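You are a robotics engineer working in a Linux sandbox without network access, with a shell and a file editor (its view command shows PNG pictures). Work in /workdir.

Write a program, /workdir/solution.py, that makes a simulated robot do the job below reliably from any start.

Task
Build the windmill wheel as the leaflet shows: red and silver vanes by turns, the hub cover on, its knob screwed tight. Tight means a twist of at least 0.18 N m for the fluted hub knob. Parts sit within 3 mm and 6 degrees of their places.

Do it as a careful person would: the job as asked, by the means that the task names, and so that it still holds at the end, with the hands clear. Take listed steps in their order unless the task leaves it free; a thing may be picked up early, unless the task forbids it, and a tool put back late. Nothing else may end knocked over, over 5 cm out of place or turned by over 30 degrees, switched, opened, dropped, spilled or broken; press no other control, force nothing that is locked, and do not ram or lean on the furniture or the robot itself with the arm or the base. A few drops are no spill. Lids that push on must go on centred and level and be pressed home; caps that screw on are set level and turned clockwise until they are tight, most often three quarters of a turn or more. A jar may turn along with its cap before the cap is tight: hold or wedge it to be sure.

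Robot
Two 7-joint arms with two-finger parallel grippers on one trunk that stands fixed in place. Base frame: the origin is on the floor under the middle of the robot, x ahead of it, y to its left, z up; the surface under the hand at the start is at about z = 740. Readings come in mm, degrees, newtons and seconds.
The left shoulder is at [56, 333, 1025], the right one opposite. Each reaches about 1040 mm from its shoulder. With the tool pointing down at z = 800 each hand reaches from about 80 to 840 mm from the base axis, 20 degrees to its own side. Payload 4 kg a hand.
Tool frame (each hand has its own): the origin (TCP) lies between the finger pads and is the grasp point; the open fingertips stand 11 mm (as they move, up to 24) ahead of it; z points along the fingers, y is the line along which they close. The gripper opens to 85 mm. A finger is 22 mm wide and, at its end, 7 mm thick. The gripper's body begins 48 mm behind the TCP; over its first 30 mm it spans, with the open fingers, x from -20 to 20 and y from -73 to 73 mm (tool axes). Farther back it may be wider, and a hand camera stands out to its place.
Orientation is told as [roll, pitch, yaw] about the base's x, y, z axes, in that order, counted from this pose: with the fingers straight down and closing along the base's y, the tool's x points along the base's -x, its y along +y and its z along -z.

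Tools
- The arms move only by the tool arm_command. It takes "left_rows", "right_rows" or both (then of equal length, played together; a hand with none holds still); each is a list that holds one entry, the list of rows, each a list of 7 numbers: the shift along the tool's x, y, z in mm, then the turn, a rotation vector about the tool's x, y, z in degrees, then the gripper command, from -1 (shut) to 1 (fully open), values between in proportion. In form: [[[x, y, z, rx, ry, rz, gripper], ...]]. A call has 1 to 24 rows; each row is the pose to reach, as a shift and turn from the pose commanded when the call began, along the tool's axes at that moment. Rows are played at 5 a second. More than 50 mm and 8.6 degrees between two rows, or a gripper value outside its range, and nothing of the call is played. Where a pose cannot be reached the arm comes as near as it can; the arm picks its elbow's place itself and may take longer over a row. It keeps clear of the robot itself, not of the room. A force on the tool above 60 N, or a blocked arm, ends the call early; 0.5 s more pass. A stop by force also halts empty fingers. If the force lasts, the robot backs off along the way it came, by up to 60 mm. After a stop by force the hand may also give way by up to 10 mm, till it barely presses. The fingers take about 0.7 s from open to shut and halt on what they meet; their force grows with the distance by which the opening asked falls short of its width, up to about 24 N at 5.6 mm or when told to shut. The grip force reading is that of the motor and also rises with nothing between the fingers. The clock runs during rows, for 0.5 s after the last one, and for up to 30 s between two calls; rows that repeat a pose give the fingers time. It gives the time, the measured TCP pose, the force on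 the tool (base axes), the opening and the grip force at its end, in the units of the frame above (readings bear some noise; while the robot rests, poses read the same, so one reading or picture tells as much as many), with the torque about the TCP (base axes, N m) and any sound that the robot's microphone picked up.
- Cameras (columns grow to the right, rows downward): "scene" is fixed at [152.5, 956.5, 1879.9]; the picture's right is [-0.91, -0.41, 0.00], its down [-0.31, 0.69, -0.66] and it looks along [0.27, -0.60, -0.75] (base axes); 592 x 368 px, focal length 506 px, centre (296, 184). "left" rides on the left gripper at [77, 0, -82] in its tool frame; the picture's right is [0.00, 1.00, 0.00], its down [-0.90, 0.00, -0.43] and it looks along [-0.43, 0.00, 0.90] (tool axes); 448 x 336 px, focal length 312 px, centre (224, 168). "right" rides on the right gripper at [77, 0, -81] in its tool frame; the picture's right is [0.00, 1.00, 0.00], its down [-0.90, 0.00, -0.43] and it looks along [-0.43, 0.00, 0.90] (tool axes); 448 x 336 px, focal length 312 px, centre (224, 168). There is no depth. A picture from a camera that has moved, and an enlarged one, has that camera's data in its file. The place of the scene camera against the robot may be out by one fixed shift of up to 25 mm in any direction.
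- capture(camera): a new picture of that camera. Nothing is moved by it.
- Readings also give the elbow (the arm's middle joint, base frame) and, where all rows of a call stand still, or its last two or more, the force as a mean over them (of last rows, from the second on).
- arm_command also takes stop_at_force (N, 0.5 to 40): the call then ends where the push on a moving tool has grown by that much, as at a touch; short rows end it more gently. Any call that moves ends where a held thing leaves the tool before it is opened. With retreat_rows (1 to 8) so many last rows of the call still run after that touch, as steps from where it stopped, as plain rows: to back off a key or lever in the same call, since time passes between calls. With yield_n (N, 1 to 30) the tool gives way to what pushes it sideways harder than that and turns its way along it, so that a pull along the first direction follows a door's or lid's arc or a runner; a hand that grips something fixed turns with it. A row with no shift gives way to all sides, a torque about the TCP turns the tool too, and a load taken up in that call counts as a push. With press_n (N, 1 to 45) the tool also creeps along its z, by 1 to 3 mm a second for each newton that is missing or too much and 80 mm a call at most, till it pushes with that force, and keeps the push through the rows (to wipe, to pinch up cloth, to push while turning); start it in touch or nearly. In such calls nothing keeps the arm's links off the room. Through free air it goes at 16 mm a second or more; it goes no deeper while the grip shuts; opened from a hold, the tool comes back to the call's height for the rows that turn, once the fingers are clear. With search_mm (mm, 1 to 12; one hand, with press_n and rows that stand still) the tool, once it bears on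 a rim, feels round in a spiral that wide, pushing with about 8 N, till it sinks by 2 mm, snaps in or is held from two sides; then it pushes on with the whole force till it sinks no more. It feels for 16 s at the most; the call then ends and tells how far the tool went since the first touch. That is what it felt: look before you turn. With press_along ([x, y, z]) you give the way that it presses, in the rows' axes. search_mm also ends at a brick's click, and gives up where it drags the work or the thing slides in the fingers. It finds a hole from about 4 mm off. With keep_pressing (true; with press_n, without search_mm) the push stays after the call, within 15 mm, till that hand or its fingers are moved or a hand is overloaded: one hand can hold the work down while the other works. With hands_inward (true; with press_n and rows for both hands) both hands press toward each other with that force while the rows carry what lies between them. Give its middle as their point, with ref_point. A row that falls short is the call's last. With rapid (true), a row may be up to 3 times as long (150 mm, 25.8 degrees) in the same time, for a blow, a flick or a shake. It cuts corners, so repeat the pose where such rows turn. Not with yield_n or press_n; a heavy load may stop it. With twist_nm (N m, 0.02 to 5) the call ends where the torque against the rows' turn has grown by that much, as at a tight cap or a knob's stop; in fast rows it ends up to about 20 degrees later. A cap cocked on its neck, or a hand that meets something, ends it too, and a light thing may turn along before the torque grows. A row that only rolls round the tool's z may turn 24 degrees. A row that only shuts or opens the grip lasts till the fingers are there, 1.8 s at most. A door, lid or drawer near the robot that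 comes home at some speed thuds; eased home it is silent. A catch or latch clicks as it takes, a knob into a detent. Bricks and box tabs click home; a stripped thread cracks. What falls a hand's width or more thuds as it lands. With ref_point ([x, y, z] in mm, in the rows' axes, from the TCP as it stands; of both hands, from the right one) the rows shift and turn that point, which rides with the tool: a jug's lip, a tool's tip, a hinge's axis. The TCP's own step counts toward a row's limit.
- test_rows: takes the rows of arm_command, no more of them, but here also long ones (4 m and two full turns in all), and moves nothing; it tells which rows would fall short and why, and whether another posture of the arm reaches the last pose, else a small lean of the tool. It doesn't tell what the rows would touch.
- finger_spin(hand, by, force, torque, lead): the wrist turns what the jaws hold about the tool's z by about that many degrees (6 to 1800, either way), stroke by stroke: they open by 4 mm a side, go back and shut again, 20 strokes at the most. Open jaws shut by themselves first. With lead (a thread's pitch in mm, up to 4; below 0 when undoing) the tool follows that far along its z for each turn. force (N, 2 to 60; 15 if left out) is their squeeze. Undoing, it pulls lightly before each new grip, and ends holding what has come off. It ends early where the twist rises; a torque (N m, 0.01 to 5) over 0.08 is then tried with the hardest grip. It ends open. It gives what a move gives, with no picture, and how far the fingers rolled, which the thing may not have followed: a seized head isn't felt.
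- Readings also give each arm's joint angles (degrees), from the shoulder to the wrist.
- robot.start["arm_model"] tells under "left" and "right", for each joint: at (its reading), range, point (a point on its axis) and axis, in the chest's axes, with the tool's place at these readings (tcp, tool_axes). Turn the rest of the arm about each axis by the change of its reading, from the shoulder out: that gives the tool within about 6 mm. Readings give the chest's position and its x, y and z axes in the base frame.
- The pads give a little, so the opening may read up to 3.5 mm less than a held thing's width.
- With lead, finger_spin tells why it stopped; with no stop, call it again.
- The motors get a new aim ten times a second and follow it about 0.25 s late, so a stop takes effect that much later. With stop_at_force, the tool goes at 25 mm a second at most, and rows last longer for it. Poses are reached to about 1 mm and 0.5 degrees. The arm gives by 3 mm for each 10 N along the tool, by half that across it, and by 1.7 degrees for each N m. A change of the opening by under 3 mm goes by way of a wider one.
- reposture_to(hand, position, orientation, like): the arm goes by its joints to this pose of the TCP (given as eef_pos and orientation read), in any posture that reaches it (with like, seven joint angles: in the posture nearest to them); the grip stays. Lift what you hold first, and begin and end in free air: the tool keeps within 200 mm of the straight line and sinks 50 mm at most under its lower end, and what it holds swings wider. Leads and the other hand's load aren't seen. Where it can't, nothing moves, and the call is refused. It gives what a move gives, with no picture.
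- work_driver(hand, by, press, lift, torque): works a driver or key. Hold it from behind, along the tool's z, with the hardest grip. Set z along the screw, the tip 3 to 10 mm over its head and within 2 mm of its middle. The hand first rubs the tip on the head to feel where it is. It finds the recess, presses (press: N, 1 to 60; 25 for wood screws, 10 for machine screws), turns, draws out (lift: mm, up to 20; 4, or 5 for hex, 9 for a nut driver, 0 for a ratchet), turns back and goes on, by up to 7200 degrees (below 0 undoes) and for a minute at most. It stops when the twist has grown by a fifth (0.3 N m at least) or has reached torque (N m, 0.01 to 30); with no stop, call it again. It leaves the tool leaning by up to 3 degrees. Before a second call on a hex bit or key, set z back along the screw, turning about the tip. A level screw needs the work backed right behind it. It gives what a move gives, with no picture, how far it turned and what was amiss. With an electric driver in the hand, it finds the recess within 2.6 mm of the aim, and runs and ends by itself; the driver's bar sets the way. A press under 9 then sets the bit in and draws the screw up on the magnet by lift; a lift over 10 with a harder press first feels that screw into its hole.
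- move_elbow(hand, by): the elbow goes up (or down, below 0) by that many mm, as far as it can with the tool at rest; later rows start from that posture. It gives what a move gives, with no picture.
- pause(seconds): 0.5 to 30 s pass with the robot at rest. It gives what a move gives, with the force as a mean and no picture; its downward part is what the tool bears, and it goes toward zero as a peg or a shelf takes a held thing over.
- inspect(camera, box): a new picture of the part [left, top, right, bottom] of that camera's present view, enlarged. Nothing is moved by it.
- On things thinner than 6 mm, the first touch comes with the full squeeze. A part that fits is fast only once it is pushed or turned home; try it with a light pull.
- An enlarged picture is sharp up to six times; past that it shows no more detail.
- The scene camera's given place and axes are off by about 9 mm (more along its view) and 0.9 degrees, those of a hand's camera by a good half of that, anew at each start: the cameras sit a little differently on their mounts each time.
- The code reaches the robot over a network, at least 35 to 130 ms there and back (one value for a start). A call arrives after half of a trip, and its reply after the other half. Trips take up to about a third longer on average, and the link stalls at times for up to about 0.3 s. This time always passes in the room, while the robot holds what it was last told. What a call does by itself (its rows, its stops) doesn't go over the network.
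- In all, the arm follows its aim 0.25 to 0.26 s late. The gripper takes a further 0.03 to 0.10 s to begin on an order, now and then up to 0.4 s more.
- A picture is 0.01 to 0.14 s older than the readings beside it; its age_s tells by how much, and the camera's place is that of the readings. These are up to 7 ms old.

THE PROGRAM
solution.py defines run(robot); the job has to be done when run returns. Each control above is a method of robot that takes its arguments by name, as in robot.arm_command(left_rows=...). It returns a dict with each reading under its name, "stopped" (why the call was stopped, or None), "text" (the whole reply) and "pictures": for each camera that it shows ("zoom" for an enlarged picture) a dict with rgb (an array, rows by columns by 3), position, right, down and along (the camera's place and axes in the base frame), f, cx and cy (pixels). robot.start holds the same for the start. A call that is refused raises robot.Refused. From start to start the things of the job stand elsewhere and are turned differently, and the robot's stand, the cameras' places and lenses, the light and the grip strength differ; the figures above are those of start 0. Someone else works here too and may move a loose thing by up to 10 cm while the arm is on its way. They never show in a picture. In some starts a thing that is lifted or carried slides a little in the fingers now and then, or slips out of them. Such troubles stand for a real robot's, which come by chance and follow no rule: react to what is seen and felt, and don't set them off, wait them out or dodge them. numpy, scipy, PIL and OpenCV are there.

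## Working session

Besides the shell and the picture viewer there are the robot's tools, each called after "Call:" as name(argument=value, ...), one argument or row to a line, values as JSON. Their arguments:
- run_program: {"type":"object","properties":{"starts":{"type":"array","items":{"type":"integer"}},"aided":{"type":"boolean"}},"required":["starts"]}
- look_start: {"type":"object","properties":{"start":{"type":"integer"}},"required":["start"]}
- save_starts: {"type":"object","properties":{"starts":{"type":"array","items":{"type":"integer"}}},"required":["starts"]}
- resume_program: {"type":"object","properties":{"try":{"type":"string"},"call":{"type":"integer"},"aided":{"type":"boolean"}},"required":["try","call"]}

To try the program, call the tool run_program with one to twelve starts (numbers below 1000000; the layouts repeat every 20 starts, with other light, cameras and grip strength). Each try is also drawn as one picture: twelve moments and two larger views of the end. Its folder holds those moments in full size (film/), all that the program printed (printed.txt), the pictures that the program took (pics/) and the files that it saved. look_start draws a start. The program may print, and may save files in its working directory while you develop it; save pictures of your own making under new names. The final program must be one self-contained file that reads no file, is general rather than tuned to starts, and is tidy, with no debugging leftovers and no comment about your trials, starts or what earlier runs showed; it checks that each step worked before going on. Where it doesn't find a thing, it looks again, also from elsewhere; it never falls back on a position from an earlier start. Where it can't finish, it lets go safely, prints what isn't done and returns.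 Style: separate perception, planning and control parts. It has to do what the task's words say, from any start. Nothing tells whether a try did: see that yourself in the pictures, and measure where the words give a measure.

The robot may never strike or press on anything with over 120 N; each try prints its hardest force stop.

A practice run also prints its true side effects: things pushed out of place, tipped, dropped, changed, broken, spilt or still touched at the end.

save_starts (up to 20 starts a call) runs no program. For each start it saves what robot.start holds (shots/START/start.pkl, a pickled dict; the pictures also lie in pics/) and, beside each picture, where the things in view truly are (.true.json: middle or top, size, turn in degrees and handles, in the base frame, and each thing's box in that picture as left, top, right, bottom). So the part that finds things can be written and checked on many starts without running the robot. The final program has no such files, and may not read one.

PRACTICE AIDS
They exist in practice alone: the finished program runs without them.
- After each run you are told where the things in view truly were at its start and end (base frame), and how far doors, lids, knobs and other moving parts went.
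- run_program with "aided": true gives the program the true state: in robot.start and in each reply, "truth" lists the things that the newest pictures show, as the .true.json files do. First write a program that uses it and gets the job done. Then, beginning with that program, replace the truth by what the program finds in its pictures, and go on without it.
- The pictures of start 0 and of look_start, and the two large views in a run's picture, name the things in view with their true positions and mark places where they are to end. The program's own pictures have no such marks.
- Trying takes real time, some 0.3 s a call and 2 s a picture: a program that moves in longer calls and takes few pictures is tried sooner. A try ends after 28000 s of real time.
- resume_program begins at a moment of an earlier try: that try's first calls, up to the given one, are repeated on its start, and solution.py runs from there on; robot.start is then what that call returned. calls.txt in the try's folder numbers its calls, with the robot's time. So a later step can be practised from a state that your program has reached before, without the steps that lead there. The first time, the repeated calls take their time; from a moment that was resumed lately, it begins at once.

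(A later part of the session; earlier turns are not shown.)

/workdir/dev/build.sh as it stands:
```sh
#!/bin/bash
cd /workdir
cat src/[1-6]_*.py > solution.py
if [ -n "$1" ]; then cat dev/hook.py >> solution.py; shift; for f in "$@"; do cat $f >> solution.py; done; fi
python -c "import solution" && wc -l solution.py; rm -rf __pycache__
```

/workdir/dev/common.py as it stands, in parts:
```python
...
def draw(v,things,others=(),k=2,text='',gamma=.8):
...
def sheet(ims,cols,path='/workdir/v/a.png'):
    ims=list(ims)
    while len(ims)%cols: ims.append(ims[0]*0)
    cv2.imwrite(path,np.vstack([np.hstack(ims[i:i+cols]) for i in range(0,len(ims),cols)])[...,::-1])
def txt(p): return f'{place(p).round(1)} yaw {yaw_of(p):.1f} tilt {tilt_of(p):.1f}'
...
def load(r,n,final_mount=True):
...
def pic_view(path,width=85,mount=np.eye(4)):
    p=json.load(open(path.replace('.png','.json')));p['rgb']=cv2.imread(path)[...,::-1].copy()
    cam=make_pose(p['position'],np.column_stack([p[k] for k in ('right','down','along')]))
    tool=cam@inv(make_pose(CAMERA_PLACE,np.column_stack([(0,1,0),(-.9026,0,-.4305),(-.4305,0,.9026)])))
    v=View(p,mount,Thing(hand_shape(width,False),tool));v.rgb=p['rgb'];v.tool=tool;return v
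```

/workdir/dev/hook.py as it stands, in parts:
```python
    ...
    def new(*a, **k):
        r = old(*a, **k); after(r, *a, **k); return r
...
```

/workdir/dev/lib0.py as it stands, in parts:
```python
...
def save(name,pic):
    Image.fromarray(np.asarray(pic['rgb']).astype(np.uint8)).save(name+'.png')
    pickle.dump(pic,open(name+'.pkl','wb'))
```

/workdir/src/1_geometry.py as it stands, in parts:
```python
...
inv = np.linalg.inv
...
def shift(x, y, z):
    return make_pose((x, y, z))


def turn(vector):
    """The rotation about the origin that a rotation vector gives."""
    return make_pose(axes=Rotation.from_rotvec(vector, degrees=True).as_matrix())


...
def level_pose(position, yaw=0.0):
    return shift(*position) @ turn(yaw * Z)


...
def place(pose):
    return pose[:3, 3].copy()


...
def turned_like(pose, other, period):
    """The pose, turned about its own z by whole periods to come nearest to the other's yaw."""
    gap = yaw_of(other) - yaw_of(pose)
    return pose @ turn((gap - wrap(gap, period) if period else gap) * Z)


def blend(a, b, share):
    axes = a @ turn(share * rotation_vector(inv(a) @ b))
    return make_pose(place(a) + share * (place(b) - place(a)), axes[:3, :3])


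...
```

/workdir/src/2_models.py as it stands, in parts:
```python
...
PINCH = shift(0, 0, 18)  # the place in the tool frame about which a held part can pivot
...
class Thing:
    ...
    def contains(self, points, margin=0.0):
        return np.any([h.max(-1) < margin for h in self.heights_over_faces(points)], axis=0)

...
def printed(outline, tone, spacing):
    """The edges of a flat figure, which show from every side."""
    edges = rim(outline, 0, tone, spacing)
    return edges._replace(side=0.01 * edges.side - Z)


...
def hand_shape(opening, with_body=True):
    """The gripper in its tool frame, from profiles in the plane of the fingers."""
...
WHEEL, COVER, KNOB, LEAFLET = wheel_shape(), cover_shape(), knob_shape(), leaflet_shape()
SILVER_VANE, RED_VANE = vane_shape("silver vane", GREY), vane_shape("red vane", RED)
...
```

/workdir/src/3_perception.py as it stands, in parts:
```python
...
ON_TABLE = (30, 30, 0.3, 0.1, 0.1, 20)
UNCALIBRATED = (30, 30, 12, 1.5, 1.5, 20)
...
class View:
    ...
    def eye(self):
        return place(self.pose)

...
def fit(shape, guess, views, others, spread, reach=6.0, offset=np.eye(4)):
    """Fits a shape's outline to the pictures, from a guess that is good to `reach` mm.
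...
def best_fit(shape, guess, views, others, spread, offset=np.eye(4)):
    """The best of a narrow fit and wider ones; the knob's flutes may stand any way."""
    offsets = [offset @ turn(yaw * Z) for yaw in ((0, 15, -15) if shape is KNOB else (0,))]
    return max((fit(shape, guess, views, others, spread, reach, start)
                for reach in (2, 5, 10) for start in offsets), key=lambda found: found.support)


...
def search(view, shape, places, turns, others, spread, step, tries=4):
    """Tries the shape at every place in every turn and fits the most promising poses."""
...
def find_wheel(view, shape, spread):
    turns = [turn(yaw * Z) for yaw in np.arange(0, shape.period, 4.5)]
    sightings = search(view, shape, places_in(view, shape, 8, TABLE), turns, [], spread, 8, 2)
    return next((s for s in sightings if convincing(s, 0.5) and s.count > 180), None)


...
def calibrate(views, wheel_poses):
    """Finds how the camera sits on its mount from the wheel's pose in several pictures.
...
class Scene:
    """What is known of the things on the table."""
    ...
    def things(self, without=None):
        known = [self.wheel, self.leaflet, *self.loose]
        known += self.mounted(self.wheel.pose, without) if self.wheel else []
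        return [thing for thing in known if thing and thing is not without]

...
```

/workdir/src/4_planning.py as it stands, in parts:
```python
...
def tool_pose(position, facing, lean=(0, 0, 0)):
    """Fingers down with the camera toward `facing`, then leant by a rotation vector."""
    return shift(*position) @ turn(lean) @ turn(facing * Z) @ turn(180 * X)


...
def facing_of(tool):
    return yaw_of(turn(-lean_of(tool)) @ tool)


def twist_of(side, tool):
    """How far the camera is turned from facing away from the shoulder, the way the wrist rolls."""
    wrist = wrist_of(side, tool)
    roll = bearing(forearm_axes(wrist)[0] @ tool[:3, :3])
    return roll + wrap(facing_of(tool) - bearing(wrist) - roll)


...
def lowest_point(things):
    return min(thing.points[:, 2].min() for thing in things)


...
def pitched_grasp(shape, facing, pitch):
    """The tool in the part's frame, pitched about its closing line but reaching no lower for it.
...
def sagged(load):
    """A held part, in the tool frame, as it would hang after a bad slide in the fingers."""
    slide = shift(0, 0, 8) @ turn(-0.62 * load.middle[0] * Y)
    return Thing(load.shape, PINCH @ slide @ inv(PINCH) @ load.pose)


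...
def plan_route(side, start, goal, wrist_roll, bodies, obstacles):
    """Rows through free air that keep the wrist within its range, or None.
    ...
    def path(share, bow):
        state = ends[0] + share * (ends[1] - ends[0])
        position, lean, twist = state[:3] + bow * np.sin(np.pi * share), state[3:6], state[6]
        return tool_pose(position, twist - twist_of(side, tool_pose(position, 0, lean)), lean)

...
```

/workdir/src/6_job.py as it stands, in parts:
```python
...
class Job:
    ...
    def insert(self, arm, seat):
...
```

View /workdir/v/b.png

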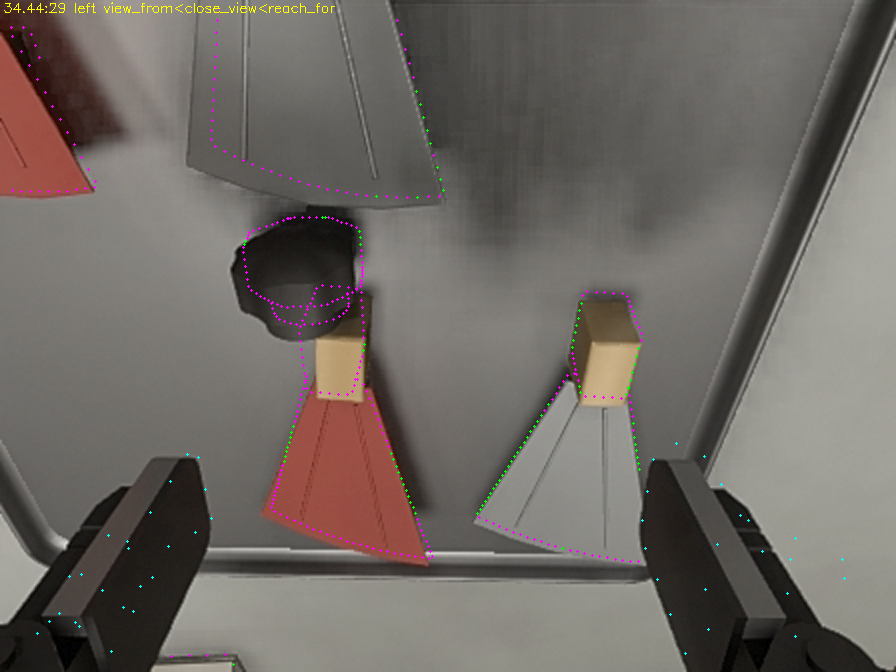

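```bash
cd /workdir && mkdir -p bak/s10 && cp src/*.py bak/s10/ && dev/build.sh && python -m pyflakes solution.py 2>&1 | head; cat src/1_geometry.py; grep -nE "truth|pickle|open\(|start [0-9]|layout" solution.py
```

```text
2063 solution.py
python3.13: No module named pyflakes
"""Builds the windmill wheel: silver vanes, red vanes, hub cover, knob.

The file has six parts: geometry, part models, perception, planning, control
and the job itself. Units are mm, degrees, N and N m; poses are 4 x 4 matrices
in the base frame.
"""
import itertools
from collections import namedtuple
from contextlib import suppress
from dataclasses import dataclass
from functools import cached_property, lru_cache, partial

import cv2
import numpy as np
from scipy.ndimage import map_coordinates
from scipy.optimize import least_squares, linear_sum_assignment
from scipy.spatial import ConvexHull, KDTree
from scipy.spatial.transform import Rotation

# =============================================================================
# Geometry
# =============================================================================

X, Y, Z = np.eye(3)
inv = np.linalg.inv
norm = np.linalg.norm


def make_pose(position=(0, 0, 0), axes=np.eye(3)):
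    pose = np.eye(4)
    pose[:3, :3], pose[:3, 3] = axes, position
    return pose


def shift(x, y, z):
    return make_pose((x, y, z))


def turn(vector):
    """The rotation about the origin that a rotation vector gives."""
    return make_pose(axes=Rotation.from_rotvec(vector, degrees=True).as_matrix())


def turn_about(point, vector):
    return shift(*point) @ turn(vector) @ shift(*-np.asarray(point))


def level_pose(position, yaw=0.0):
    return shift(*position) @ turn(yaw * Z)


def raised(pose, height):
    return shift(0, 0, height) @ pose


def place(pose):
    return pose[:3, 3].copy()


def apply(pose, points):
    return np.asarray(points, float) @ pose[:3, :3].T + pose[:3, 3]


def unit(vectors):
    return vectors / (norm(vectors, axis=-1, keepdims=True) + 1e-12)


def heading(angle):
    """Level unit vectors at these angles from the x axis."""
    angle = np.radians(angle)
    return np.stack([np.cos(angle), np.sin(angle), np.zeros_like(angle)], -1)


def bearing(vector):
    return np.degrees(np.arctan2(vector[1], vector[0]))


def wrap(angle, period=360.0):
    return (angle + period / 2) % period - period / 2


def angle_between(a, b):
    return np.degrees(np.arccos(np.clip(unit(a) @ unit(b), -1, 1)))


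def swing(a, b):
    """The shortest rotation vector that takes direction a to direction b."""
    return unit(np.cross(a, b)) * angle_between(a, b)


def rotation_vector(pose):
    return Rotation.from_matrix(pose[:3, :3]).as_rotvec(degrees=True)


def yaw_of(pose):
    return bearing(pose[:3, 0])


def tilt_of(pose):
    return angle_between(pose[:3, 2], Z)


def distance(a, b):
    return norm(place(a) - place(b))


def level_distance(a, b):
    return norm(a[:2, 3] - b[:2, 3])


def turn_between(a, b):
    return norm(rotation_vector(inv(a) @ b))


def turned_like(pose, other, period):
    """The pose, turned about its own z by whole periods to come nearest to the other's yaw."""
    gap = yaw_of(other) - yaw_of(pose)
    return pose @ turn((gap - wrap(gap, period) if period else gap) * Z)


def blend(a, b, share):
    axes = a @ turn(share * rotation_vector(inv(a) @ b))
    return make_pose(place(a) + share * (place(b) - place(a)), axes[:3, :3])


def grid(xs, ys, zs):
    return np.stack(np.meshgrid(xs, ys, zs, indexing="ij"), -1).reshape(-1, 3).astype(float)


def dot(a, b):
    return np.einsum("...i,...i->...", a, b)
```

Call:
run_program(
  starts=[3001,3002,3003,3004,3005,3006,3007,3008,3009,3010],
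)

```text
start 3001: the program ran to its end; ended at 701 s after 324 calls; force stops 0; side effects: none; picture: runs/035_start3001/film.png
truly, at the start (base frame, mm): windmill wheel frame middle [565.0, 91.0, 771.0], turned 91.0 degrees; silver windmill vane middle [456.0, 558.0, 756.0], turned -47.0 degrees; red windmill vane middle [430.0, 273.0, 752.0], turned -1.0 degrees; silver windmill vane middle [417.0, 435.0, 756.0], turned 0.0 degrees; red windmill vane middle [361.0, -26.0, 752.0], turned 0.0 degrees; silver windmill vane middle [609.0, 553.0, 756.0], turned -77.0 degrees; red windmill vane middle [564.0, 435.0, 756.0], turned 0.0 degrees; silver windmill vane middle [443.0, -329.0, 756.0], turned -171.0 degrees; red windmill vane middle [461.0, -238.0, 756.0], turned -4.0 degrees; windmill hub cover middle [616.0, -238.0, 754.0], turned -4.0 degrees; fluted hub knob middle [613.0, 325.0, 756.0], turned -110.0 degrees; windmill vane tray middle [495.0, 435.0, 747.0], turned -90.0 degrees; windmill parts tray middle [539.0, -243.0, 747.0], turned -94.0 degrees; windmill leaflet middle [852.0, 188.0, 873.0], turned -96.0 degrees
truly, at the end (base frame, mm): windmill wheel frame middle [568.0, 91.0, 771.0], turned 88.0 degrees; silver windmill vane middle [565.0, 1.0, 760.0], turned -92.0 degrees; red windmill vane middle [506.0, 156.0, 760.0], turned 134.0 degrees; silver windmill vane middle [571.0, 181.0, 760.0], turned 88.0 degrees; red windmill vane middle [633.0, 153.0, 760.0], turned 44.0 degrees; silver windmill vane middle [658.0, 88.0, 760.0], turned -2.0 degrees; red windmill vane middle [502.0, 29.0, 760.0], turned -137.0 degrees; silver windmill vane middle [478.0, 94.0, 760.0], turned 178.0 degrees; red windmill vane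 middle [630.0, 25.0, 760.0], turned -47.0 degrees; windmill hub cover middle [568.0, 91.0, 782.0], turned 34.0 degrees; fluted hub knob middle [568.0, 91.0, 804.0], turned -173.0 degrees; windmill vane tray middle [495.0, 435.0, 747.0], turned -90.0 degrees; windmill parts tray middle [539.0, -243.0, 747.0], turned -94.0 degrees
The windmill wheel is built and its knob is tight.

start 3002: the program ran to its end; ended at 913 s after 391 calls; force stops 0; side effects: none; picture: runs/035_start3002/film.png
truly, at the start (base frame, mm): windmill wheel frame middle [597.0, 33.0, 771.0], turned -176.0 degrees; silver windmill vane middle [455.0, 491.0, 754.0], turned 107.0 degrees; red windmill vane middle [545.0, 255.0, 756.0], turned 4.0 degrees; silver windmill vane middle [539.0, 339.0, 756.0], turned 4.0 degrees; red windmill vane middle [531.0, -212.0, 756.0], turned 1.0 degrees; silver windmill vane middle [562.0, 470.0, 756.0], turned -98.0 degrees; red windmill vane middle [686.0, 348.0, 756.0], turned 4.0 degrees; silver windmill vane middle [525.0, -455.0, 754.0], turned -69.0 degrees; red windmill vane middle [532.0, -296.0, 756.0], turned 1.0 degrees; windmill hub cover middle [681.0, -270.0, 754.0], turned -180.0 degrees; fluted hub knob middle [687.0, 232.0, 756.0], turned 114.0 degrees; windmill vane tray middle [617.0, 344.0, 747.0], turned -86.0 degrees; windmill parts tray middle [611.0, -294.0, 747.0], turned -89.0 degrees
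truly, at the end (base frame, mm): windmill wheel frame middle [568.0, 121.0, 772.0], turned 177.0 degrees; silver windmill vane middle [478.0, 125.0, 761.0], turned 177.0 degrees; red windmill vane middle [502.0, 61.0, 760.0], turned -138.0 degrees; silver windmill vane middle [658.0, 117.0, 761.0], turned -2.0 degrees; red windmill vane middle [635.0, 181.0, 761.0], turned 42.0 degrees; silver windmill vane middle [564.0, 31.0, 760.0], turned -93.0 degrees; red windmill vane middle [629.0, 54.0, 760.0], turned -48.0 degrees; silver windmill vane middle [572.0, 211.0, 761.0], turned 88.0 degrees; red windmill vane middle [507.0, 187.0, 761.0], turned 133.0 degrees; windmill hub cover middle [568.0, 121.0, 782.0], turned -138.0 degrees; fluted hub knob middle [568.0, 121.0, 804.0], turned 100.0 degrees; windmill vane tray middle [624.0, 385.0, 747.0], turned -90.0 degrees; windmill parts tray middle [611.0, -294.0, 747.0], turned -89.0 degrees
Setback: the silver vane has left the right hand
Setback: the red vane cannot be made out in the fingers
Setback: the wheel frame is not seen where it was
Setback: the red vane does not lie where it was seen before
Setback: the red vane does not lie where it was seen before
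Setback: the knob does not lie where it was seen before
The windmill wheel is built and its knob is tight.

start 3003: the program ran to its end; ended at 749 s after 331 calls; force stops 0; side effects: none; picture: runs/035_start3003/film.png
truly, at the start (base frame, mm): windmill wheel frame middle [664.0, -94.0, 771.0], turned -174.0 degrees; silver windmill vane middle [569.0, 422.0, 756.0], turned -111.0 degrees; red windmill vane middle [450.0, 189.0, 756.0], turned 40.0 degrees; silver windmill vane middle [536.0, 295.0, 756.0], turned -7.0 degrees; red windmill vane middle [530.0, -303.0, 756.0], turned 2.0 degrees; silver windmill vane middle [697.0, 374.0, 756.0], turned -6.0 degrees; red windmill vane middle [682.0, 278.0, 756.0], turned -7.0 degrees; silver windmill vane middle [510.0, -531.0, 756.0], turned 85.0 degrees; red windmill vane middle [533.0, -387.0, 756.0], turned 2.0 degrees; windmill hub cover middle [690.0, -422.0, 754.0], turned 82.0 degrees; fluted hub knob middle [679.0, 162.0, 756.0], turned -93.0 degrees; windmill vane tray middle [614.0, 286.0, 747.0], turned -97.0 degrees; windmill parts tray middle [611.0, -385.0, 747.0], turned -88.0 degrees
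truly, at the end (base frame, mm): windmill wheel frame middle [662.0, -101.0, 771.0], turned -171.0 degrees; silver windmill vane middle [751.0, -88.0, 760.0], turned 9.0 degrees; red windmill vane middle [734.0, -154.0, 760.0], turned -36.0 degrees; silver windmill vane middle [649.0, -12.0, 760.0], turned 98.0 degrees; red windmill vane middle [609.0, -174.0, 760.0], turned -125.0 degrees; silver windmill vane middle [573.0, -114.0, 760.0], turned -171.0 degrees; red windmill vane middle [715.0, -29.0, 760.0], turned 54.0 degrees; silver windmill vane middle [676.0, -190.0, 760.0], turned -80.0 degrees; red windmill vane middle [590.0, -47.0, 760.0], turned 143.0 degrees; windmill hub cover middle [662.0, -101.0, 782.0], turned 115.0 degrees; fluted hub knob middle [662.0, -101.0, 804.0], turned -162.0 degrees; windmill parts tray middle [611.0, -385.0, 747.0], turned -88.0 degrees; windmill vane tray middle [614.0, 287.0, 747.0], turned -97.0 degrees
Setback: the red vane does not lie where it was seen before
The windmill wheel is built and its knob is tight.

start 3004: the program ran to its end; ended at 716 s after 331 calls; force stops 0; side effects: none; picture: runs/035_start3004/film.png
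truly, at the start (base frame, mm): windmill wheel frame middle [579.0, 61.0, 771.0], turned -16.0 degrees; silver windmill vane middle [529.0, 535.0, 756.0], turned 92.0 degrees; red windmill vane middle [526.0, 332.0, 756.0], turned -6.0 degrees; silver windmill vane middle [535.0, 415.0, 756.0], turned -6.0 degrees; red windmill vane middle [585.0, -157.0, 756.0], turned 3.0 degrees; silver windmill vane middle [691.0, 482.0, 756.0], turned -6.0 degrees; red windmill vane middle [682.0, 399.0, 756.0], turned -6.0 degrees; silver windmill vane middle [536.0, -363.0, 756.0], turned 8.0 degrees; red windmill vane middle [524.0, -280.0, 756.0], turned 8.0 degrees; windmill hub cover middle [687.0, -280.0, 754.0], turned 132.0 degrees; fluted hub knob middle [644.0, 311.0, 756.0], turned -117.0 degrees; windmill vane tray middle [613.0, 407.0, 747.0], turned -96.0 degrees; windmill parts tray middle [602.0, -269.0, 747.0], turned -82.0 degrees
truly, at the end (base frame, mm): windmill wheel frame middle [583.0, 45.0, 771.0], turned -18.0 degrees; silver windmill vane middle [610.0, 131.0, 760.0], turned 72.0 degrees; red windmill vane middle [663.0, 86.0, 760.0], turned 27.0 degrees; silver windmill vane middle [669.0, 18.0, 760.0], turned -17.0 degrees; red windmill vane middle [624.0, -35.0, 760.0], turned -63.0 degrees; silver windmill vane middle [555.0, -40.0, 760.0], turned -108.0 degrees; red windmill vane middle [503.0, 4.0, 760.0], turned -153.0 degrees; silver windmill vane middle [497.0, 72.0, 760.0], turned 163.0 degrees; red windmill vane middle [541.0, 125.0, 760.0], turned 117.0 degrees; windmill hub cover middle [583.0, 45.0, 782.0], turned 153.0 degrees; fluted hub knob middle [583.0, 45.0, 804.0], turned 160.0 degrees; windmill vane tray middle [613.0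, 407.0, 747.0], turned -96.0 degrees; windmill parts tray middle [602.0, -269.0, 747.0], turned -82.0 degrees
The windmill wheel is built and its knob is tight.

start 3005: the program ran to its end; ended at 756 s after 337 calls; force stops 0; side effects: none; picture: runs/035_start3005/film.png
truly, at the start (base frame, mm): windmill wheel frame middle [609.0, -26.0, 771.0], turned 105.0 degrees; silver windmill vane middle [520.0, 482.0, 752.0], turned 138.0 degrees; red windmill vane middle [590.0, 206.0, 756.0], turned 7.0 degrees; silver windmill vane middle [580.0, 289.0, 756.0], turned 7.0 degrees; red windmill vane middle [606.0, -273.0, 756.0], turned -14.0 degrees; silver windmill vane middle [716.0, 389.0, 756.0], turned 7.0 degrees; red windmill vane middle [726.0, 306.0, 756.0], turned 7.0 degrees; silver windmill vane middle [544.0, -478.0, 756.0], turned 56.0 degrees; red windmill vane middle [586.0, -354.0, 756.0], turned -14.0 degrees; windmill hub cover middle [744.0, -363.0, 754.0], turned 65.0 degrees; fluted hub knob middle [699.0, 191.0, 756.0], turned 124.0 degrees; windmill vane tray middle [658.0, 298.0, 747.0], turned -83.0 degrees; windmill parts tray middle [662.0, -373.0, 747.0], turned -104.0 degrees
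truly, at the end (base frame, mm): windmill wheel frame middle [613.0, -38.0, 771.0], turned 105.0 degrees; silver windmill vane middle [590.0, 49.0, 760.0], turned 105.0 degrees; red windmill vane middle [691.0, -83.0, 760.0], turned -30.0 degrees; silver windmill vane middle [526.0, -60.0, 760.0], turned -166.0 degrees; red windmill vane middle [658.0, 40.0, 760.0], turned 61.0 degrees; silver windmill vane middle [637.0, -125.0, 760.0], turned -75.0 degrees; red windmill vane middle [568.0, -115.0, 760.0], turned -120.0 degrees; silver windmill vane middle [700.0, -14.0, 760.0], turned 15.0 degrees; red windmill vane middle [536.0, 7.0, 760.0], turned 150.0 degrees; windmill hub cover middle [614.0, -37.0, 782.0], turned 110.0 degrees; fluted hub knob middle [613.0, -38.0, 804.0], turned 73.0 degrees; windmill parts tray middle [662.0, -373.0, 747.0], turned -104.0 degrees; windmill vane tray middle [658.0, 298.0, 747.0], turned -83.0 degrees
Setback: the hub cover has left the right hand
The windmill wheel is built and its knob is tight.

start 3006: the program ran to its end; ended at 761 s after 322 calls; force stops 0; side effects: none; picture: runs/035_start3006/film.png
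truly, at the start (base frame, mm): windmill wheel frame middle [603.0, 10.0, 771.0], turned -88.0 degrees; silver windmill vane middle [552.0, 464.0, 756.0], turned 2.0 degrees; red windmill vane middle [557.0, 297.0, 756.0], turned 2.0 degrees; silver windmill vane middle [554.0, 381.0, 756.0], turned 2.0 degrees; red windmill vane middle [459.0, -208.0, 756.0], turned 171.0 degrees; silver windmill vane middle [698.0, 469.0, 756.0], turned 2.0 degrees; red windmill vane middle [708.0, 352.0, 756.0], turned -58.0 degrees; silver windmill vane middle [502.0, -413.0, 756.0], turned -4.0 degrees; red windmill vane middle [509.0, -329.0, 756.0], turned -4.0 degrees; windmill hub cover middle [668.0, -297.0, 754.0], turned -156.0 degrees; fluted hub knob middle [566.0, 190.0, 752.0], turned 75.0 degrees; windmill parts tray middle [587.0, -335.0, 747.0], turned -94.0 degrees; windmill vane tray middle [632.0, 383.0, 747.0], turned -88.0 degrees
truly, at the end (base frame, mm): windmill wheel frame middle [603.0, 0.0, 771.0], turned -90.0 degrees; silver windmill vane middle [693.0, 0.0, 760.0], turned 0.0 degrees; red windmill vane middle [667.0, -63.0, 760.0], turned -44.0 degrees; silver windmill vane middle [513.0, 0.0, 760.0], turned -180.0 degrees; red windmill vane middle [540.0, -64.0, 760.0], turned -134.0 degrees; silver windmill vane middle [604.0, -90.0, 760.0], turned -89.0 degrees; red windmill vane middle [666.0, 64.0, 760.0], turned 45.0 degrees; silver windmill vane middle [602.0, 90.0, 760.0], turned 90.0 degrees; red windmill vane middle [539.0, 64.0, 760.0], turned 135.0 degrees; windmill hub cover middle [603.0, 1.0, 782.0], turned -136.0 degrees; fluted hub knob middle [603.0, 0.0, 804.0], turned 12.0 degrees; windmill parts tray middle [587.0, -335.0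, 747.0], turned -94.0 degrees; windmill vane tray middle [632.0, 383.0, 747.0], turned -88.0 degrees
The windmill wheel is built and its knob is tight.

start 3007: the program ran to its end; ended at 867 s after 356 calls; force stops 0; side effects: none; picture: runs/035_start3007/film.png
truly, at the start (base frame, mm): windmill wheel frame middle [588.0, 35.0, 771.0], turned 101.0 degrees; silver windmill vane middle [530.0, 476.0, 756.0], turned 60.0 degrees; red windmill vane middle [539.0, 244.0, 756.0], turned 6.0 degrees; silver windmill vane middle [517.0, 335.0, 756.0], turned 0.0 degrees; red windmill vane middle [500.0, -182.0, 756.0], turned 0.0 degrees; silver windmill vane middle [664.0, 419.0, 756.0], turned 0.0 degrees; red windmill vane middle [664.0, 335.0, 756.0], turned 0.0 degrees; silver windmill vane middle [558.0, -392.0, 756.0], turned 70.0 degrees; red windmill vane middle [500.0, -266.0, 756.0], turned 0.0 degrees; windmill hub cover middle [664.0, -224.0, 754.0], turned 80.0 degrees; fluted hub knob middle [797.0, 237.0, 752.0], turned 89.0 degrees; windmill vane tray middle [595.0, 335.0, 747.0], turned -90.0 degrees; windmill parts tray middle [578.0, -266.0, 747.0], turned -90.0 degrees; windmill leaflet middle [876.0, -86.0, 873.0], turned -94.0 degrees
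truly, at the end (base frame, mm): windmill wheel frame middle [585.0, 35.0, 771.0], turned 98.0 degrees; silver windmill vane middle [674.0, 48.0, 760.0], turned 8.0 degrees; red windmill vane middle [639.0, 107.0, 760.0], turned 53.0 degrees; silver windmill vane middle [599.0, -54.0, 760.0], turned -81.0 degrees; red windmill vane middle [657.0, -19.0, 760.0], turned -37.0 degrees; silver windmill vane middle [497.0, 22.0, 760.0], turned -171.0 degrees; red windmill vane middle [532.0, -37.0, 760.0], turned -126.0 degrees; silver windmill vane middle [572.0, 124.0, 760.0], turned 99.0 degrees; red windmill vane middle [513.0, 88.0, 760.0], turned 144.0 degrees; windmill hub cover middle [585.0, 35.0, 782.0], turned 106.0 degrees; fluted hub knob middle [585.0, 35.0, 804.0], turned 19.0 degrees; windmill vane tray middle [595.0, 335.0, 747.0], turned -90.0 degrees; windmill parts tray middle [578.0, -266.0, 747.0], turned -90.0 degrees
Setback: the silver vane does not lie where it was seen before
The windmill wheel is built and its knob is tight.

start 3008: the program ran to its end; ended at 744 s after 337 calls; force stops 0; side effects: none; picture: runs/035_start3008/film.png
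truly, at the start (base frame, mm): windmill wheel frame middle [512.0, -32.0, 771.0], turned 1.0 degrees; silver windmill vane middle [475.0, 417.0, 756.0], turned -103.0 degrees; red windmill vane middle [461.0, 177.0, 756.0], turned 118.0 degrees; silver windmill vane middle [477.0, 290.0, 756.0], turned 2.0 degrees; red windmill vane middle [467.0, -254.0, 756.0], turned 170.0 degrees; silver windmill vane middle [609.0, 447.0, 754.0], turned 2.0 degrees; red windmill vane middle [624.0, 294.0, 756.0], turned 2.0 degrees; silver windmill vane middle [393.0, -462.0, 756.0], turned 34.0 degrees; red windmill vane middle [467.0, -345.0, 756.0], turned -6.0 degrees; windmill hub cover middle [599.0, -316.0, 754.0], turned -6.0 degrees; fluted hub knob middle [730.0, 227.0, 752.0], turned 103.0 degrees; windmill vane tray middle [556.0, 292.0, 747.0], turned -88.0 degrees; windmill parts tray middle [544.0, -353.0, 747.0], turned -96.0 degrees
truly, at the end (base frame, mm): windmill wheel frame middle [505.0, -36.0, 771.0], turned -2.0 degrees; silver windmill vane middle [415.0, -33.0, 760.0], turned 178.0 degrees; red windmill vane middle [571.0, 25.0, 760.0], turned 43.0 degrees; silver windmill vane middle [595.0, -40.0, 760.0], turned -2.0 degrees; red windmill vane middle [566.0, -102.0, 760.0], turned -47.0 degrees; silver windmill vane middle [502.0, -126.0, 760.0], turned -92.0 degrees; red windmill vane middle [439.0, -97.0, 760.0], turned -137.0 degrees; silver windmill vane middle [508.0, 54.0, 760.0], turned 88.0 degrees; red windmill vane middle [443.0, 29.0, 760.0], turned 133.0 degrees; windmill hub cover middle [505.0, -37.0, 782.0], turned 21.0 degrees; fluted hub knob middle [505.0, -36.0, 804.0], turned 8.0 degrees; windmill parts tray middle [544.0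, -353.0, 747.0], turned -96.0 degrees; windmill vane tray middle [556.0, 292.0, 747.0], turned -88.0 degrees; tin lantern roof middle [673.0, 791.0, 753.0], turned 0.0 degrees
Setback: the red vane has left the right hand
The windmill wheel is built and its knob is tight.

start 3009: the program ran to its end; ended at 734 s after 329 calls; force stops 0; side effects: none; picture: runs/035_start3009/film.png
truly, at the start (base frame, mm): windmill wheel frame middle [662.0, -32.0, 771.0], turned -92.0 degrees; silver windmill vane middle [534.0, 365.0, 756.0], turned -47.0 degrees; red windmill vane middle [590.0, 177.0, 756.0], turned 11.0 degrees; silver windmill vane middle [574.0, 259.0, 756.0], turned 11.0 degrees; red windmill vane middle [575.0, -283.0, 756.0], turned 11.0 degrees; silver windmill vane middle [737.0, 411.0, 756.0], turned -100.0 degrees; red windmill vane middle [718.0, 287.0, 756.0], turned 11.0 degrees; silver windmill vane middle [607.0, -447.0, 756.0], turned 11.0 degrees; red windmill vane middle [591.0, -365.0, 756.0], turned 11.0 degrees; windmill hub cover middle [749.0, -329.0, 754.0], turned 113.0 degrees; fluted hub knob middle [690.0, 210.0, 756.0], turned -131.0 degrees; windmill vane tray middle [651.0, 274.0, 747.0], turned -79.0 degrees; windmill parts tray middle [668.0, -350.0, 747.0], turned -79.0 degrees
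truly, at the end (base frame, mm): windmill wheel frame middle [656.0, -48.0, 771.0], turned -95.0 degrees; silver windmill vane middle [566.0, -40.0, 760.0], turned 175.0 degrees; red windmill vane middle [725.0, 9.0, 760.0], turned 39.0 degrees; silver windmill vane middle [745.0, -56.0, 760.0], turned -6.0 degrees; red windmill vane middle [713.0, -117.0, 760.0], turned -50.0 degrees; silver windmill vane middle [664.0, 42.0, 760.0], turned 85.0 degrees; red windmill vane middle [587.0, -106.0, 760.0], turned -140.0 degrees; silver windmill vane middle [648.0, -137.0, 760.0], turned -95.0 degrees; red windmill vane middle [598.0, 21.0, 760.0], turned 130.0 degrees; windmill hub cover middle [656.0, -48.0, 782.0], turned 125.0 degrees; fluted hub knob middle [656.0, -48.0, 804.0], turned 143.0 degrees; windmill parts tray middle [668.0, -350.0, 747.0], turned -79.0 degrees; windmill vane tray middle [651.0, 274.0, 747.0], turned -79.0 degrees
Setback: the red vane does not lie where it was seen before
The windmill wheel is built and its knob is tight.

start 3010: the program ran to its end; ended at 716 s after 332 calls; force stops 0; side effects: none; picture: runs/035_start3010/film.png
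truly, at the start (base frame, mm): windmill wheel frame middle [535.0, -43.0, 771.0], turned -91.0 degrees; silver windmill vane middle [449.0, 365.0, 756.0], turned -61.0 degrees; red windmill vane middle [477.0, 167.0, 756.0], turned 5.0 degrees; silver windmill vane middle [469.0, 251.0, 756.0], turned 5.0 degrees; red windmill vane middle [466.0, -255.0, 756.0], turned -1.0 degrees; silver windmill vane middle [587.0, 396.0, 756.0], turned -72.0 degrees; red windmill vane middle [616.0, 264.0, 756.0], turned 5.0 degrees; silver windmill vane middle [559.0, -453.0, 756.0], turned 70.0 degrees; red windmill vane middle [465.0, -338.0, 756.0], turned -1.0 degrees; windmill hub cover middle [597.0, -307.0, 754.0], turned 0.0 degrees; fluted hub knob middle [665.0, 185.0, 756.0], turned -34.0 degrees; windmill parts tray middle [543.0, -339.0, 747.0], turned -91.0 degrees; windmill vane tray middle [547.0, 258.0, 747.0], turned -85.0 degrees
truly, at the end (base frame, mm): windmill wheel frame middle [531.0, -46.0, 771.0], turned -94.0 degrees; silver windmill vane middle [442.0, -38.0, 760.0], turned 175.0 degrees; red windmill vane middle [590.0, -113.0, 760.0], turned -49.0 degrees; silver windmill vane middle [621.0, -52.0, 760.0], turned -4.0 degrees; red windmill vane middle [599.0, 13.0, 760.0], turned 41.0 degrees; silver windmill vane middle [524.0, -135.0, 760.0], turned -94.0 degrees; red windmill vane middle [463.0, -104.0, 760.0], turned -140.0 degrees; silver windmill vane middle [538.0, 44.0, 760.0], turned 86.0 degrees; red windmill vane middle [473.0, 23.0, 760.0], turned 131.0 degrees; windmill hub cover middle [531.0, -45.0, 782.0], turned 25.0 degrees; fluted hub knob middle [531.0, -46.0, 804.0], turned -37.0 degrees; windmill parts tray middle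 [543.0, -339.0, 747.0], turned -91.0 degrees; windmill vane tray middle [547.0, 258.0, 747.0], turned -85.0 degrees
The windmill wheel is built and its knob is tight.
```

View /workdir/runs/035_start3002/film.png

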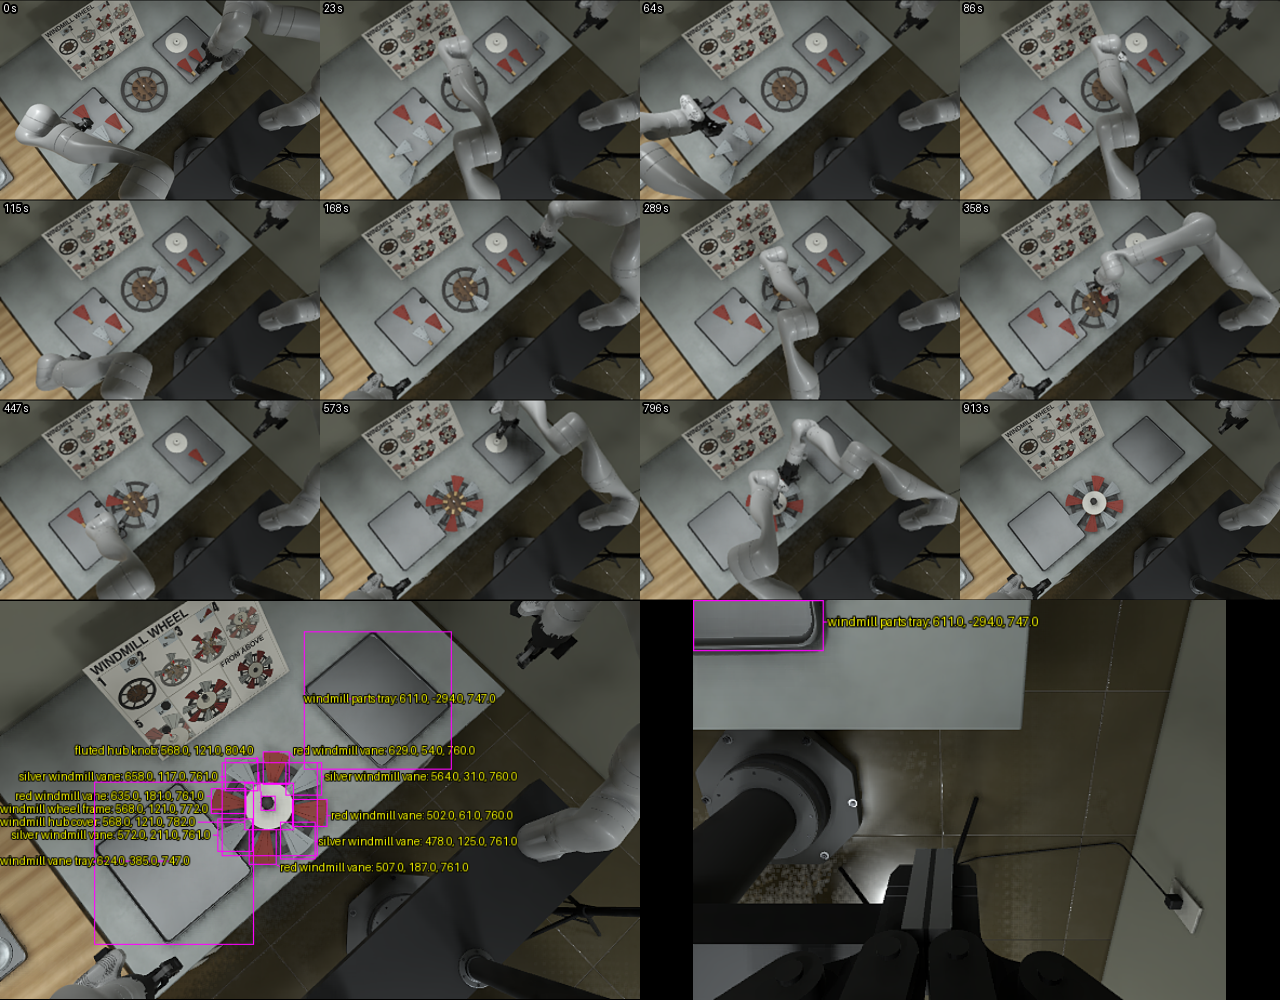

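```bash
cd /workdir; head -5 runs/035_start3002/calls.txt | cut -c1-250; ls runs/035_start3002/pics | grep png | tr '\n' ' '; ls runs/035_start3002/film
```

```text
1 5.2 s arm_command
2 6.3 s arm_command
3 11.5 s arm_command
4 15.0 s arm_command
5 15.1 s capture
000_left.png 000_right.png 000_scene.png 007_left.png 010_left.png 012_left.png 015_left.png 017_left.png 021_right.png 024_right.png 026_right.png 029_right.png 032_right.png 036_left.png 039_left.png 041_left.png 044_left.png 046_left.png 055_left.png 064_left.png 068_left.png 070_left.png 081_left.png 090_left.png 095_right.png 097_right.png 104_right.png 108_right.png 110_right.png 119_right.png 128_right.png 132_left.png 134_left.png 142_left.png 152_left.png 155_right.png 158_right.png 165_right.png 170_right.png 172_right.png 174_right.png 177_right.png 179_right.png 182_right.png 185_right.png 193_right.png 202_left.png 206_right.png 208_right.png 215_right.png 223_right.png 226_left.png 229_left.png 232_left.png 239_left.png 248_left.png 251_right.png 253_right.png 261_right.png 268_right.png 272_left.png 275_left.png 277_left.png 285_left.png 292_left.png 294_left.png 298_right.png 300_right.png 307_right.png 316_right.png 319_left.png 322_left.png 324_left.png 326_left.png 334_left.png 342_left.png 345_left.png 348_left.png 352_left.png 436_left.png 438_left.png 00_0s.png
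01_23s.png
02_64s.png
03_86s.png
04_115s.png
05_168s.png
06_289s.png
07_358s.png
08_447s.png
09_573s.png
10_796s.png
11_913s.png
```

```bash
cd /workdir && python - <<'E'
from PIL import Image,ImageDraw
import json
d='runs/035_start3002/pics/'
N=('152_left','155_right','158_right','165_right','170_right','172_right')
W=Image.new('RGB',(448*3,336*2))
for i,n in enumerate(N):
    m=Image.open(d+n+'.png').convert('RGB');ImageDraw.Draw(m).text((4,4),n,fill='yellow');W.paste(m,(448*(i%3),336*(i//3)))
    j=json.load(open(d+n+'.json'));print(n,j['position'],j['along'])
W.save('v/c.png')
E
```

```text
152_left [742.5, 43.6, 919.8] [-0.4124, -0.0392, -0.9102]
155_right [583.4, -267.2, 931.3] [-0.3803, 0.1247, -0.9164]
158_right [559.9, -216.1, 894.4] [-0.415, 0.034, -0.9091]
165_right [501.6, 105.8, 945.0] [0.3326, -0.2874, -0.8982]
170_right [531.2, -214.3, 1119.6] [0.0013, 0.004, -1.0]
172_right [530.5, -212.7, 1039.3] [0.0027, 0.0025, -1.0]
```

View /workdir/v/c.png

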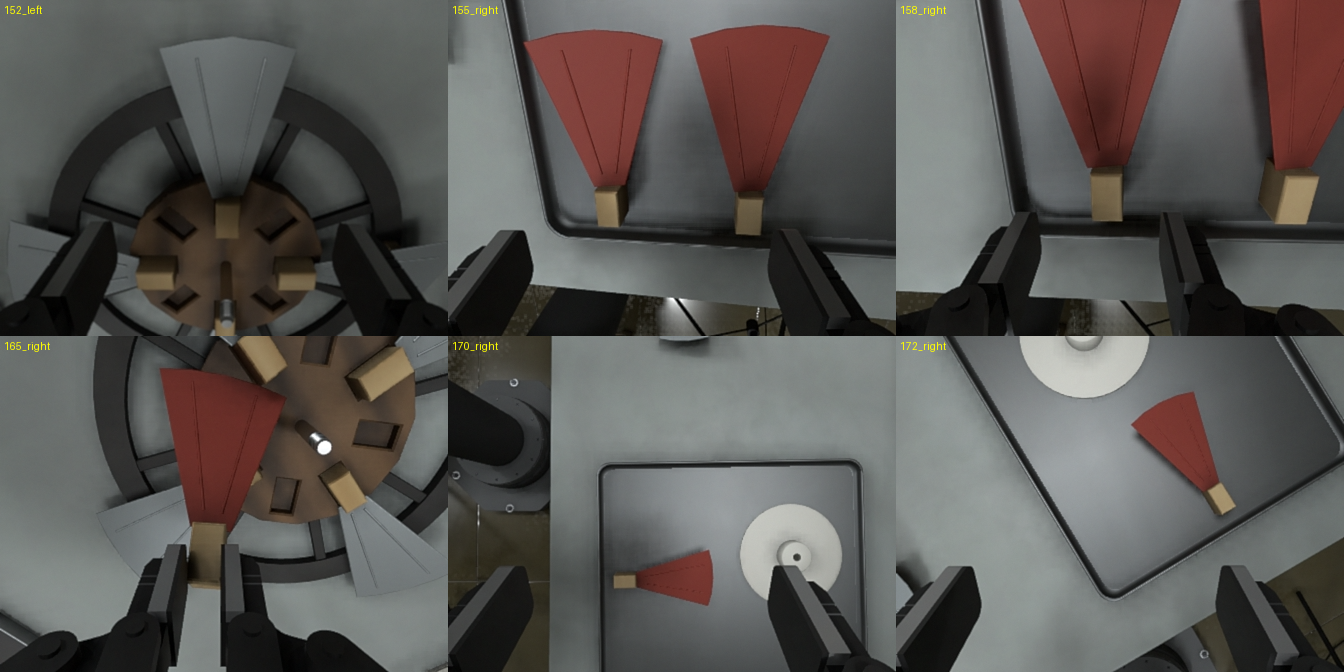

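```bash
cd /workdir && cat > /tmp/droop.py <<'E'
import sys
sys.path.insert(0,'dev')
from common import *
d='runs/035_start3002/pics/'
views=[pic_view(d+n+'_right.png') for n in ('021','024','026','029')]
mount=np.eye(4);vs=[];ps=[];W=level_pose((597,33,740),4)
for v in views:
    v.pose=v.reported@mount
    s=find_wheel(v,WHEEL,UNCALIBRATED)
    if s: vs.append(v);ps.append(turned_like(s.pose,W,45));mount,w,e=calibrate(vs,ps)
print(txt(w),e)
v=pic_view(d+'165_right.png',14,mount);print('tool',txt(v.tool),facing_of(v.tool))
h=inv(pitched_grasp(RED_VANE,0,0));best=None
for a in range(0,60,8):
    for z in (0,6):
        g=PINCH@shift(0,0,z)@turn(-a*Y)@inv(PINCH)@h
        s=best_fit(RED_VANE,v.tool@PINCH,[v],[],(5,2,5,2,10,2),inv(PINCH)@g)
        if not best or s.support>best.support: best=s
t=Thing(RED_VANE,best.pose);print(best.support,txt(best.pose),'lowest',lowest_point([t]),'in tool',place(inv(v.tool)@best.pose),place(h))
sg=sagged(Thing(RED_VANE,h));print('sag model',txt(v.tool@sg.pose),lowest_point([Thing(RED_VANE,v.tool@sg.pose)]))
s=max((fit(WHEEL,level_pose((568+dx,121+dy,740),y),[v],[t],ON_TABLE,10) for y in (-15,0,15) for dx in (-10,0,10) for dy in (-10,0,10)),key=lambda s:s.support);print(s.support,txt(s.pose))
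sheet([draw(v,[best,s])],1)
E
python /tmp/droop.py; awk '$2>295 && $2<375' runs/035_start3002/calls.txt | tr '\n' ';'
```

```text
[596.1  31.8 739.2] yaw 3.9 tilt 0.1 0.19062986317446096
tool [560.7  55.2 863.8] yaw 139.7 tilt 179.4 139.7309579175882
0.9122949607308284 [572.2  46.4 820.4] yaw 132.7 tilt 47.5 lowest 756.377961645274 in tool [-14.04   0.89  43.57] [ 1.5 -0.  36. ]
sag model [566.4  50.1 821.3] yaw 139.9 tilt 28.8 780.8757411891802
0.7185669327027169 [567.1 118.5 739.3] yaw -2.3 tilt 0.1
125 299.3 s arm_command;126 302.5 s arm_command;127 302.5 s capture;128 304.5 s arm_command;129 304.6 s capture;130 306.9 s arm_command;131 308.9 s arm_command;132 310.0 s arm_command;133 312.2 s arm_command;134 313.9 s arm_command;135 318.8 s arm_command;136 318.9 s capture;137 321.8 s arm_command;138 322.7 s arm_command;139 325.6 s arm_command;140 325.8 s capture;141 331.8 s arm_command;142 331.9 s capture;143 335.7 s arm_command;144 335.8 s capture;145 339.4 s arm_command;146 339.5 s capture;147 342.6 s arm_command;148 342.7 s capture;149 353.5 s arm_command;150 354.6 s arm_command;151 354.7 s capture;152 358.1 s arm_command;153 358.1 s capture;154 360.9 s arm_command;155 363.1 s arm_command;156 364.2 s arm_command;157 366.4 s arm_command;158 368.1 s arm_command;159 370.9 s move_elbow;160 373.1 s arm_command;161 373.1 s capture;162 374.2 s arm_command;
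```

```bash
cd /workdir && cat > /tmp/route.py <<'E'
import sys
sys.path.insert(0,'dev')
from common import *
W=Thing(WHEEL,level_pose((596,32,740),4))
sc=Scene();sc.wheel=W
for k in (0,2,4,6): sc.seats[k].filled=True
h=inv(pitched_grasp(RED_VANE,0,0));load_=Thing(RED_VANE,h)
start=tool_pose((486,-213,863.8),1);goal=tool_pose((560.7,55.2,863.8),139.7)
bodies=[Thing(hand_shape(14),np.eye(4)),load_,sagged(load_)]
rows=plan_route('right',start,goal,twist_of('right',start),bodies,sc.things())
stud=place(W.pose)+np.outer(np.arange(16,64),Z)
for a,b in zip([start]+rows,rows):
    for s in (.25,.5,.75,1):
        t=blend(a,b,s);o=[]
        for body in bodies[1:]:
            th=Thing(RED_VANE,t@body.pose);o.append((round(KDTree(th.points).query(stud)[0].min(),1),bool(th.contains(stud,0).any())))
        if o[1][0]<40: print(place(t).round(),round(facing_of(t)),o)
E
python /tmp/route.py | sed 's/np.float64//g'; grep -hE "FIT (measure_load|look_at_load)" runs/030_start2010/printed.txt | head -3; grep -h -m3 -iE "LOAD" runs/030_start2010/printed.txt
```

```text
[526. -69. 864.] 78 [((38.0), False), ((37.1), False)]
[527. -65. 864.] 79 [((37.3), False), ((34.0), False)]
[528. -62. 864.] 81 [((37.1), False), ((31.5), False)]
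[529. -59. 864.] 83 [((37.6), False), ((29.6), False)]
[530. -55. 864.] 84 [((38.7), False), ((28.5), False)]
[531. -52. 864.] 86 [((40.4), False), ((27.9), False)]
[532. -49. 864.] 88 [((42.7), False), ((28.1), False)]
[533. -45. 864.] 89 [((45.0), False), ((29.0), False)]
[534. -42. 864.] 91 [((47.3), False), ((30.7), False)]
[535. -39. 864.] 93 [((49.4), False), ((32.9), False)]
[535. -35. 864.] 95 [((51.4), False), ((35.4), False)]
[536. -32. 864.] 96 [((53.2), False), ((37.6), False)]
[537. -29. 864.] 98 [((54.8), False), ((39.6), False)]
[552.  25. 864.] 125 [((42.6), False), ((39.5), False)]
[553.  28. 864.] 126 [((41.0), False), ((37.7), False)]
[554.  32. 864.] 128 [((39.8), False), ((36.0), False)]
[555.  35. 864.] 130 [((38.9), False), ((34.5), False)]
[556.  38. 864.] 131 [((38.3), False), ((33.4), False)]
[557.  42. 864.] 133 [((37.9), False), ((32.6), False)]
[558.  45. 864.] 135 [((37.9), False), ((32.4), False)]
[559.  48. 864.] 136 [((38.4), False), ((32.6), False)]
[560.  52. 864.] 138 [((39.1), False), ((33.1), False)]
[561.  55. 864.] 140 [((40.3), False), ((34.1), False)]
      FIT measure_load 0.84/71 silver vane [534.9 -88.9 826.3] yaw -90.3 tilt 0.5
      FIT measure_load 0.71/68 silver vane [538.4   2.1 825.8] yaw 89.3 tilt 2.1
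      FIT measure_load 0.82/73 silver vane [583.6 -45.2 826.8] yaw -0.7 tilt 1.4
[39] 78s l weigh_load<is_caught<take n6 [428.5 407.2 857.6] f-61 l5 w14.0 F[0.2 0.5 0.2] T0.0 sw5 q[ -5  26  14 114 -16  45  91]
[41] view 15 left look_at_load<line_up<insert
      FIT measure_load 0.84/71 silver vane [534.9 -88.9 826.3] yaw -90.3 tilt 0.5
```

```bash
cd /workdir && python - <<'E'
import re,glob,numpy as np
n=0
for f in sorted(glob.glob('runs/0[123]*/printed.txt')):
    r=int(f[5:8])
    if r in (22,23,28,31,32,33,34): continue
    for l in open(f):
        m=re.search(r'FIT measure_load ([\d.]+)/(\d+) (.*?) \[(.*?)\] yaw \S+ tilt ([\d.]+)',l)
        if m:
            n+=1
            if float(m[5])>5 or float(m[1])<.45: print(f[5:18],m[1],m[3],m[4],m[5])
        if 'made out' in l: print(f[5:18],l.strip())
print(n)
E
```

```text
010_start0/pr 0.88 hub cover 579.5   9.  810.7 13.2
011_start0/pr 0.35 hub cover 577.5  13.6 818.3 2.9
011_start0/pr Setback: the hub cover cannot be made out in the fingers
011_start0/pr 0.38 hub cover 582.4  15.8 809.3 6.3
011_start0/pr Setback: the hub cover cannot be made out in the fingers
011_start0/pr 0.38 hub cover 582.8  16.1 808.7 6.6
011_start0/pr Setback: the hub cover cannot be made out in the fingers
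011_start0/pr 0.37 hub cover 580.6  16.1 810.  3.5
011_start0/pr Setback: the hub cover cannot be made out in the fingers
011_start0/pr 0.37 hub cover 582.9  15.7 809.2 7.0
011_start0/pr Setback: the hub cover cannot be made out in the fingers
011_start0/pr 0.41 hub cover 584.2  16.5 808.2 7.3
011_start0/pr Setback: the hub cover cannot be made out in the fingers
013_start12/p 0.88 silver vane  719.7 -120.9  807.4 9.0
013_start2/pr 0.84 red vane 568.8  53.9 802.4 20.4
013_start5/pr 0.88 red vane 581.7 -66.6 808.3 5.1
016_start7/pr 0.86 silver vane 628.2  41.9 810.5 22.0
019_start20/p 0.87 red vane 609.1  -9.7 808.6 26.3
024_start101/ 0.80 silver vane 523.1  89.9 824.  7.0
024_start103/ 0.78 silver vane 705.3 -93.3 821.1 6.4
024_start103/ 0.70 red vane 691.5 -61.9 824.2 7.1
024_start113/ 0.75 silver vane 637.2 -68.5 818.7 32.6
024_start118/ 0.79 silver vane 514.6  77.8 821.4 15.8
025_start102/ 0.76 silver vane 553.3  28.6 825.6 6.5
025_start102/ 0.79 knob 600.3  33.8 810.5 6.7
027_start1212 0.71 silver vane 724.6 -42.5 815.6 5.1
027_start204/ 0.74 silver vane 612.4  47.1 819.7 27.5
027_start204/ 0.67 red vane 537.7  40.7 820.6 28.1
027_start508/ 0.78 silver vane 510.7 -73.9 822.8 16.2
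027_start714/ 0.79 red vane 560.6 -59.4 825.4 5.5
030_start2011 0.78 silver vane 712.7 -34.6 820.2 8.1
030_start2019 0.71 red vane 503.6 164.2 827.2 5.5
035_start3002 Setback: the red vane cannot be made out in the fingers
671
```

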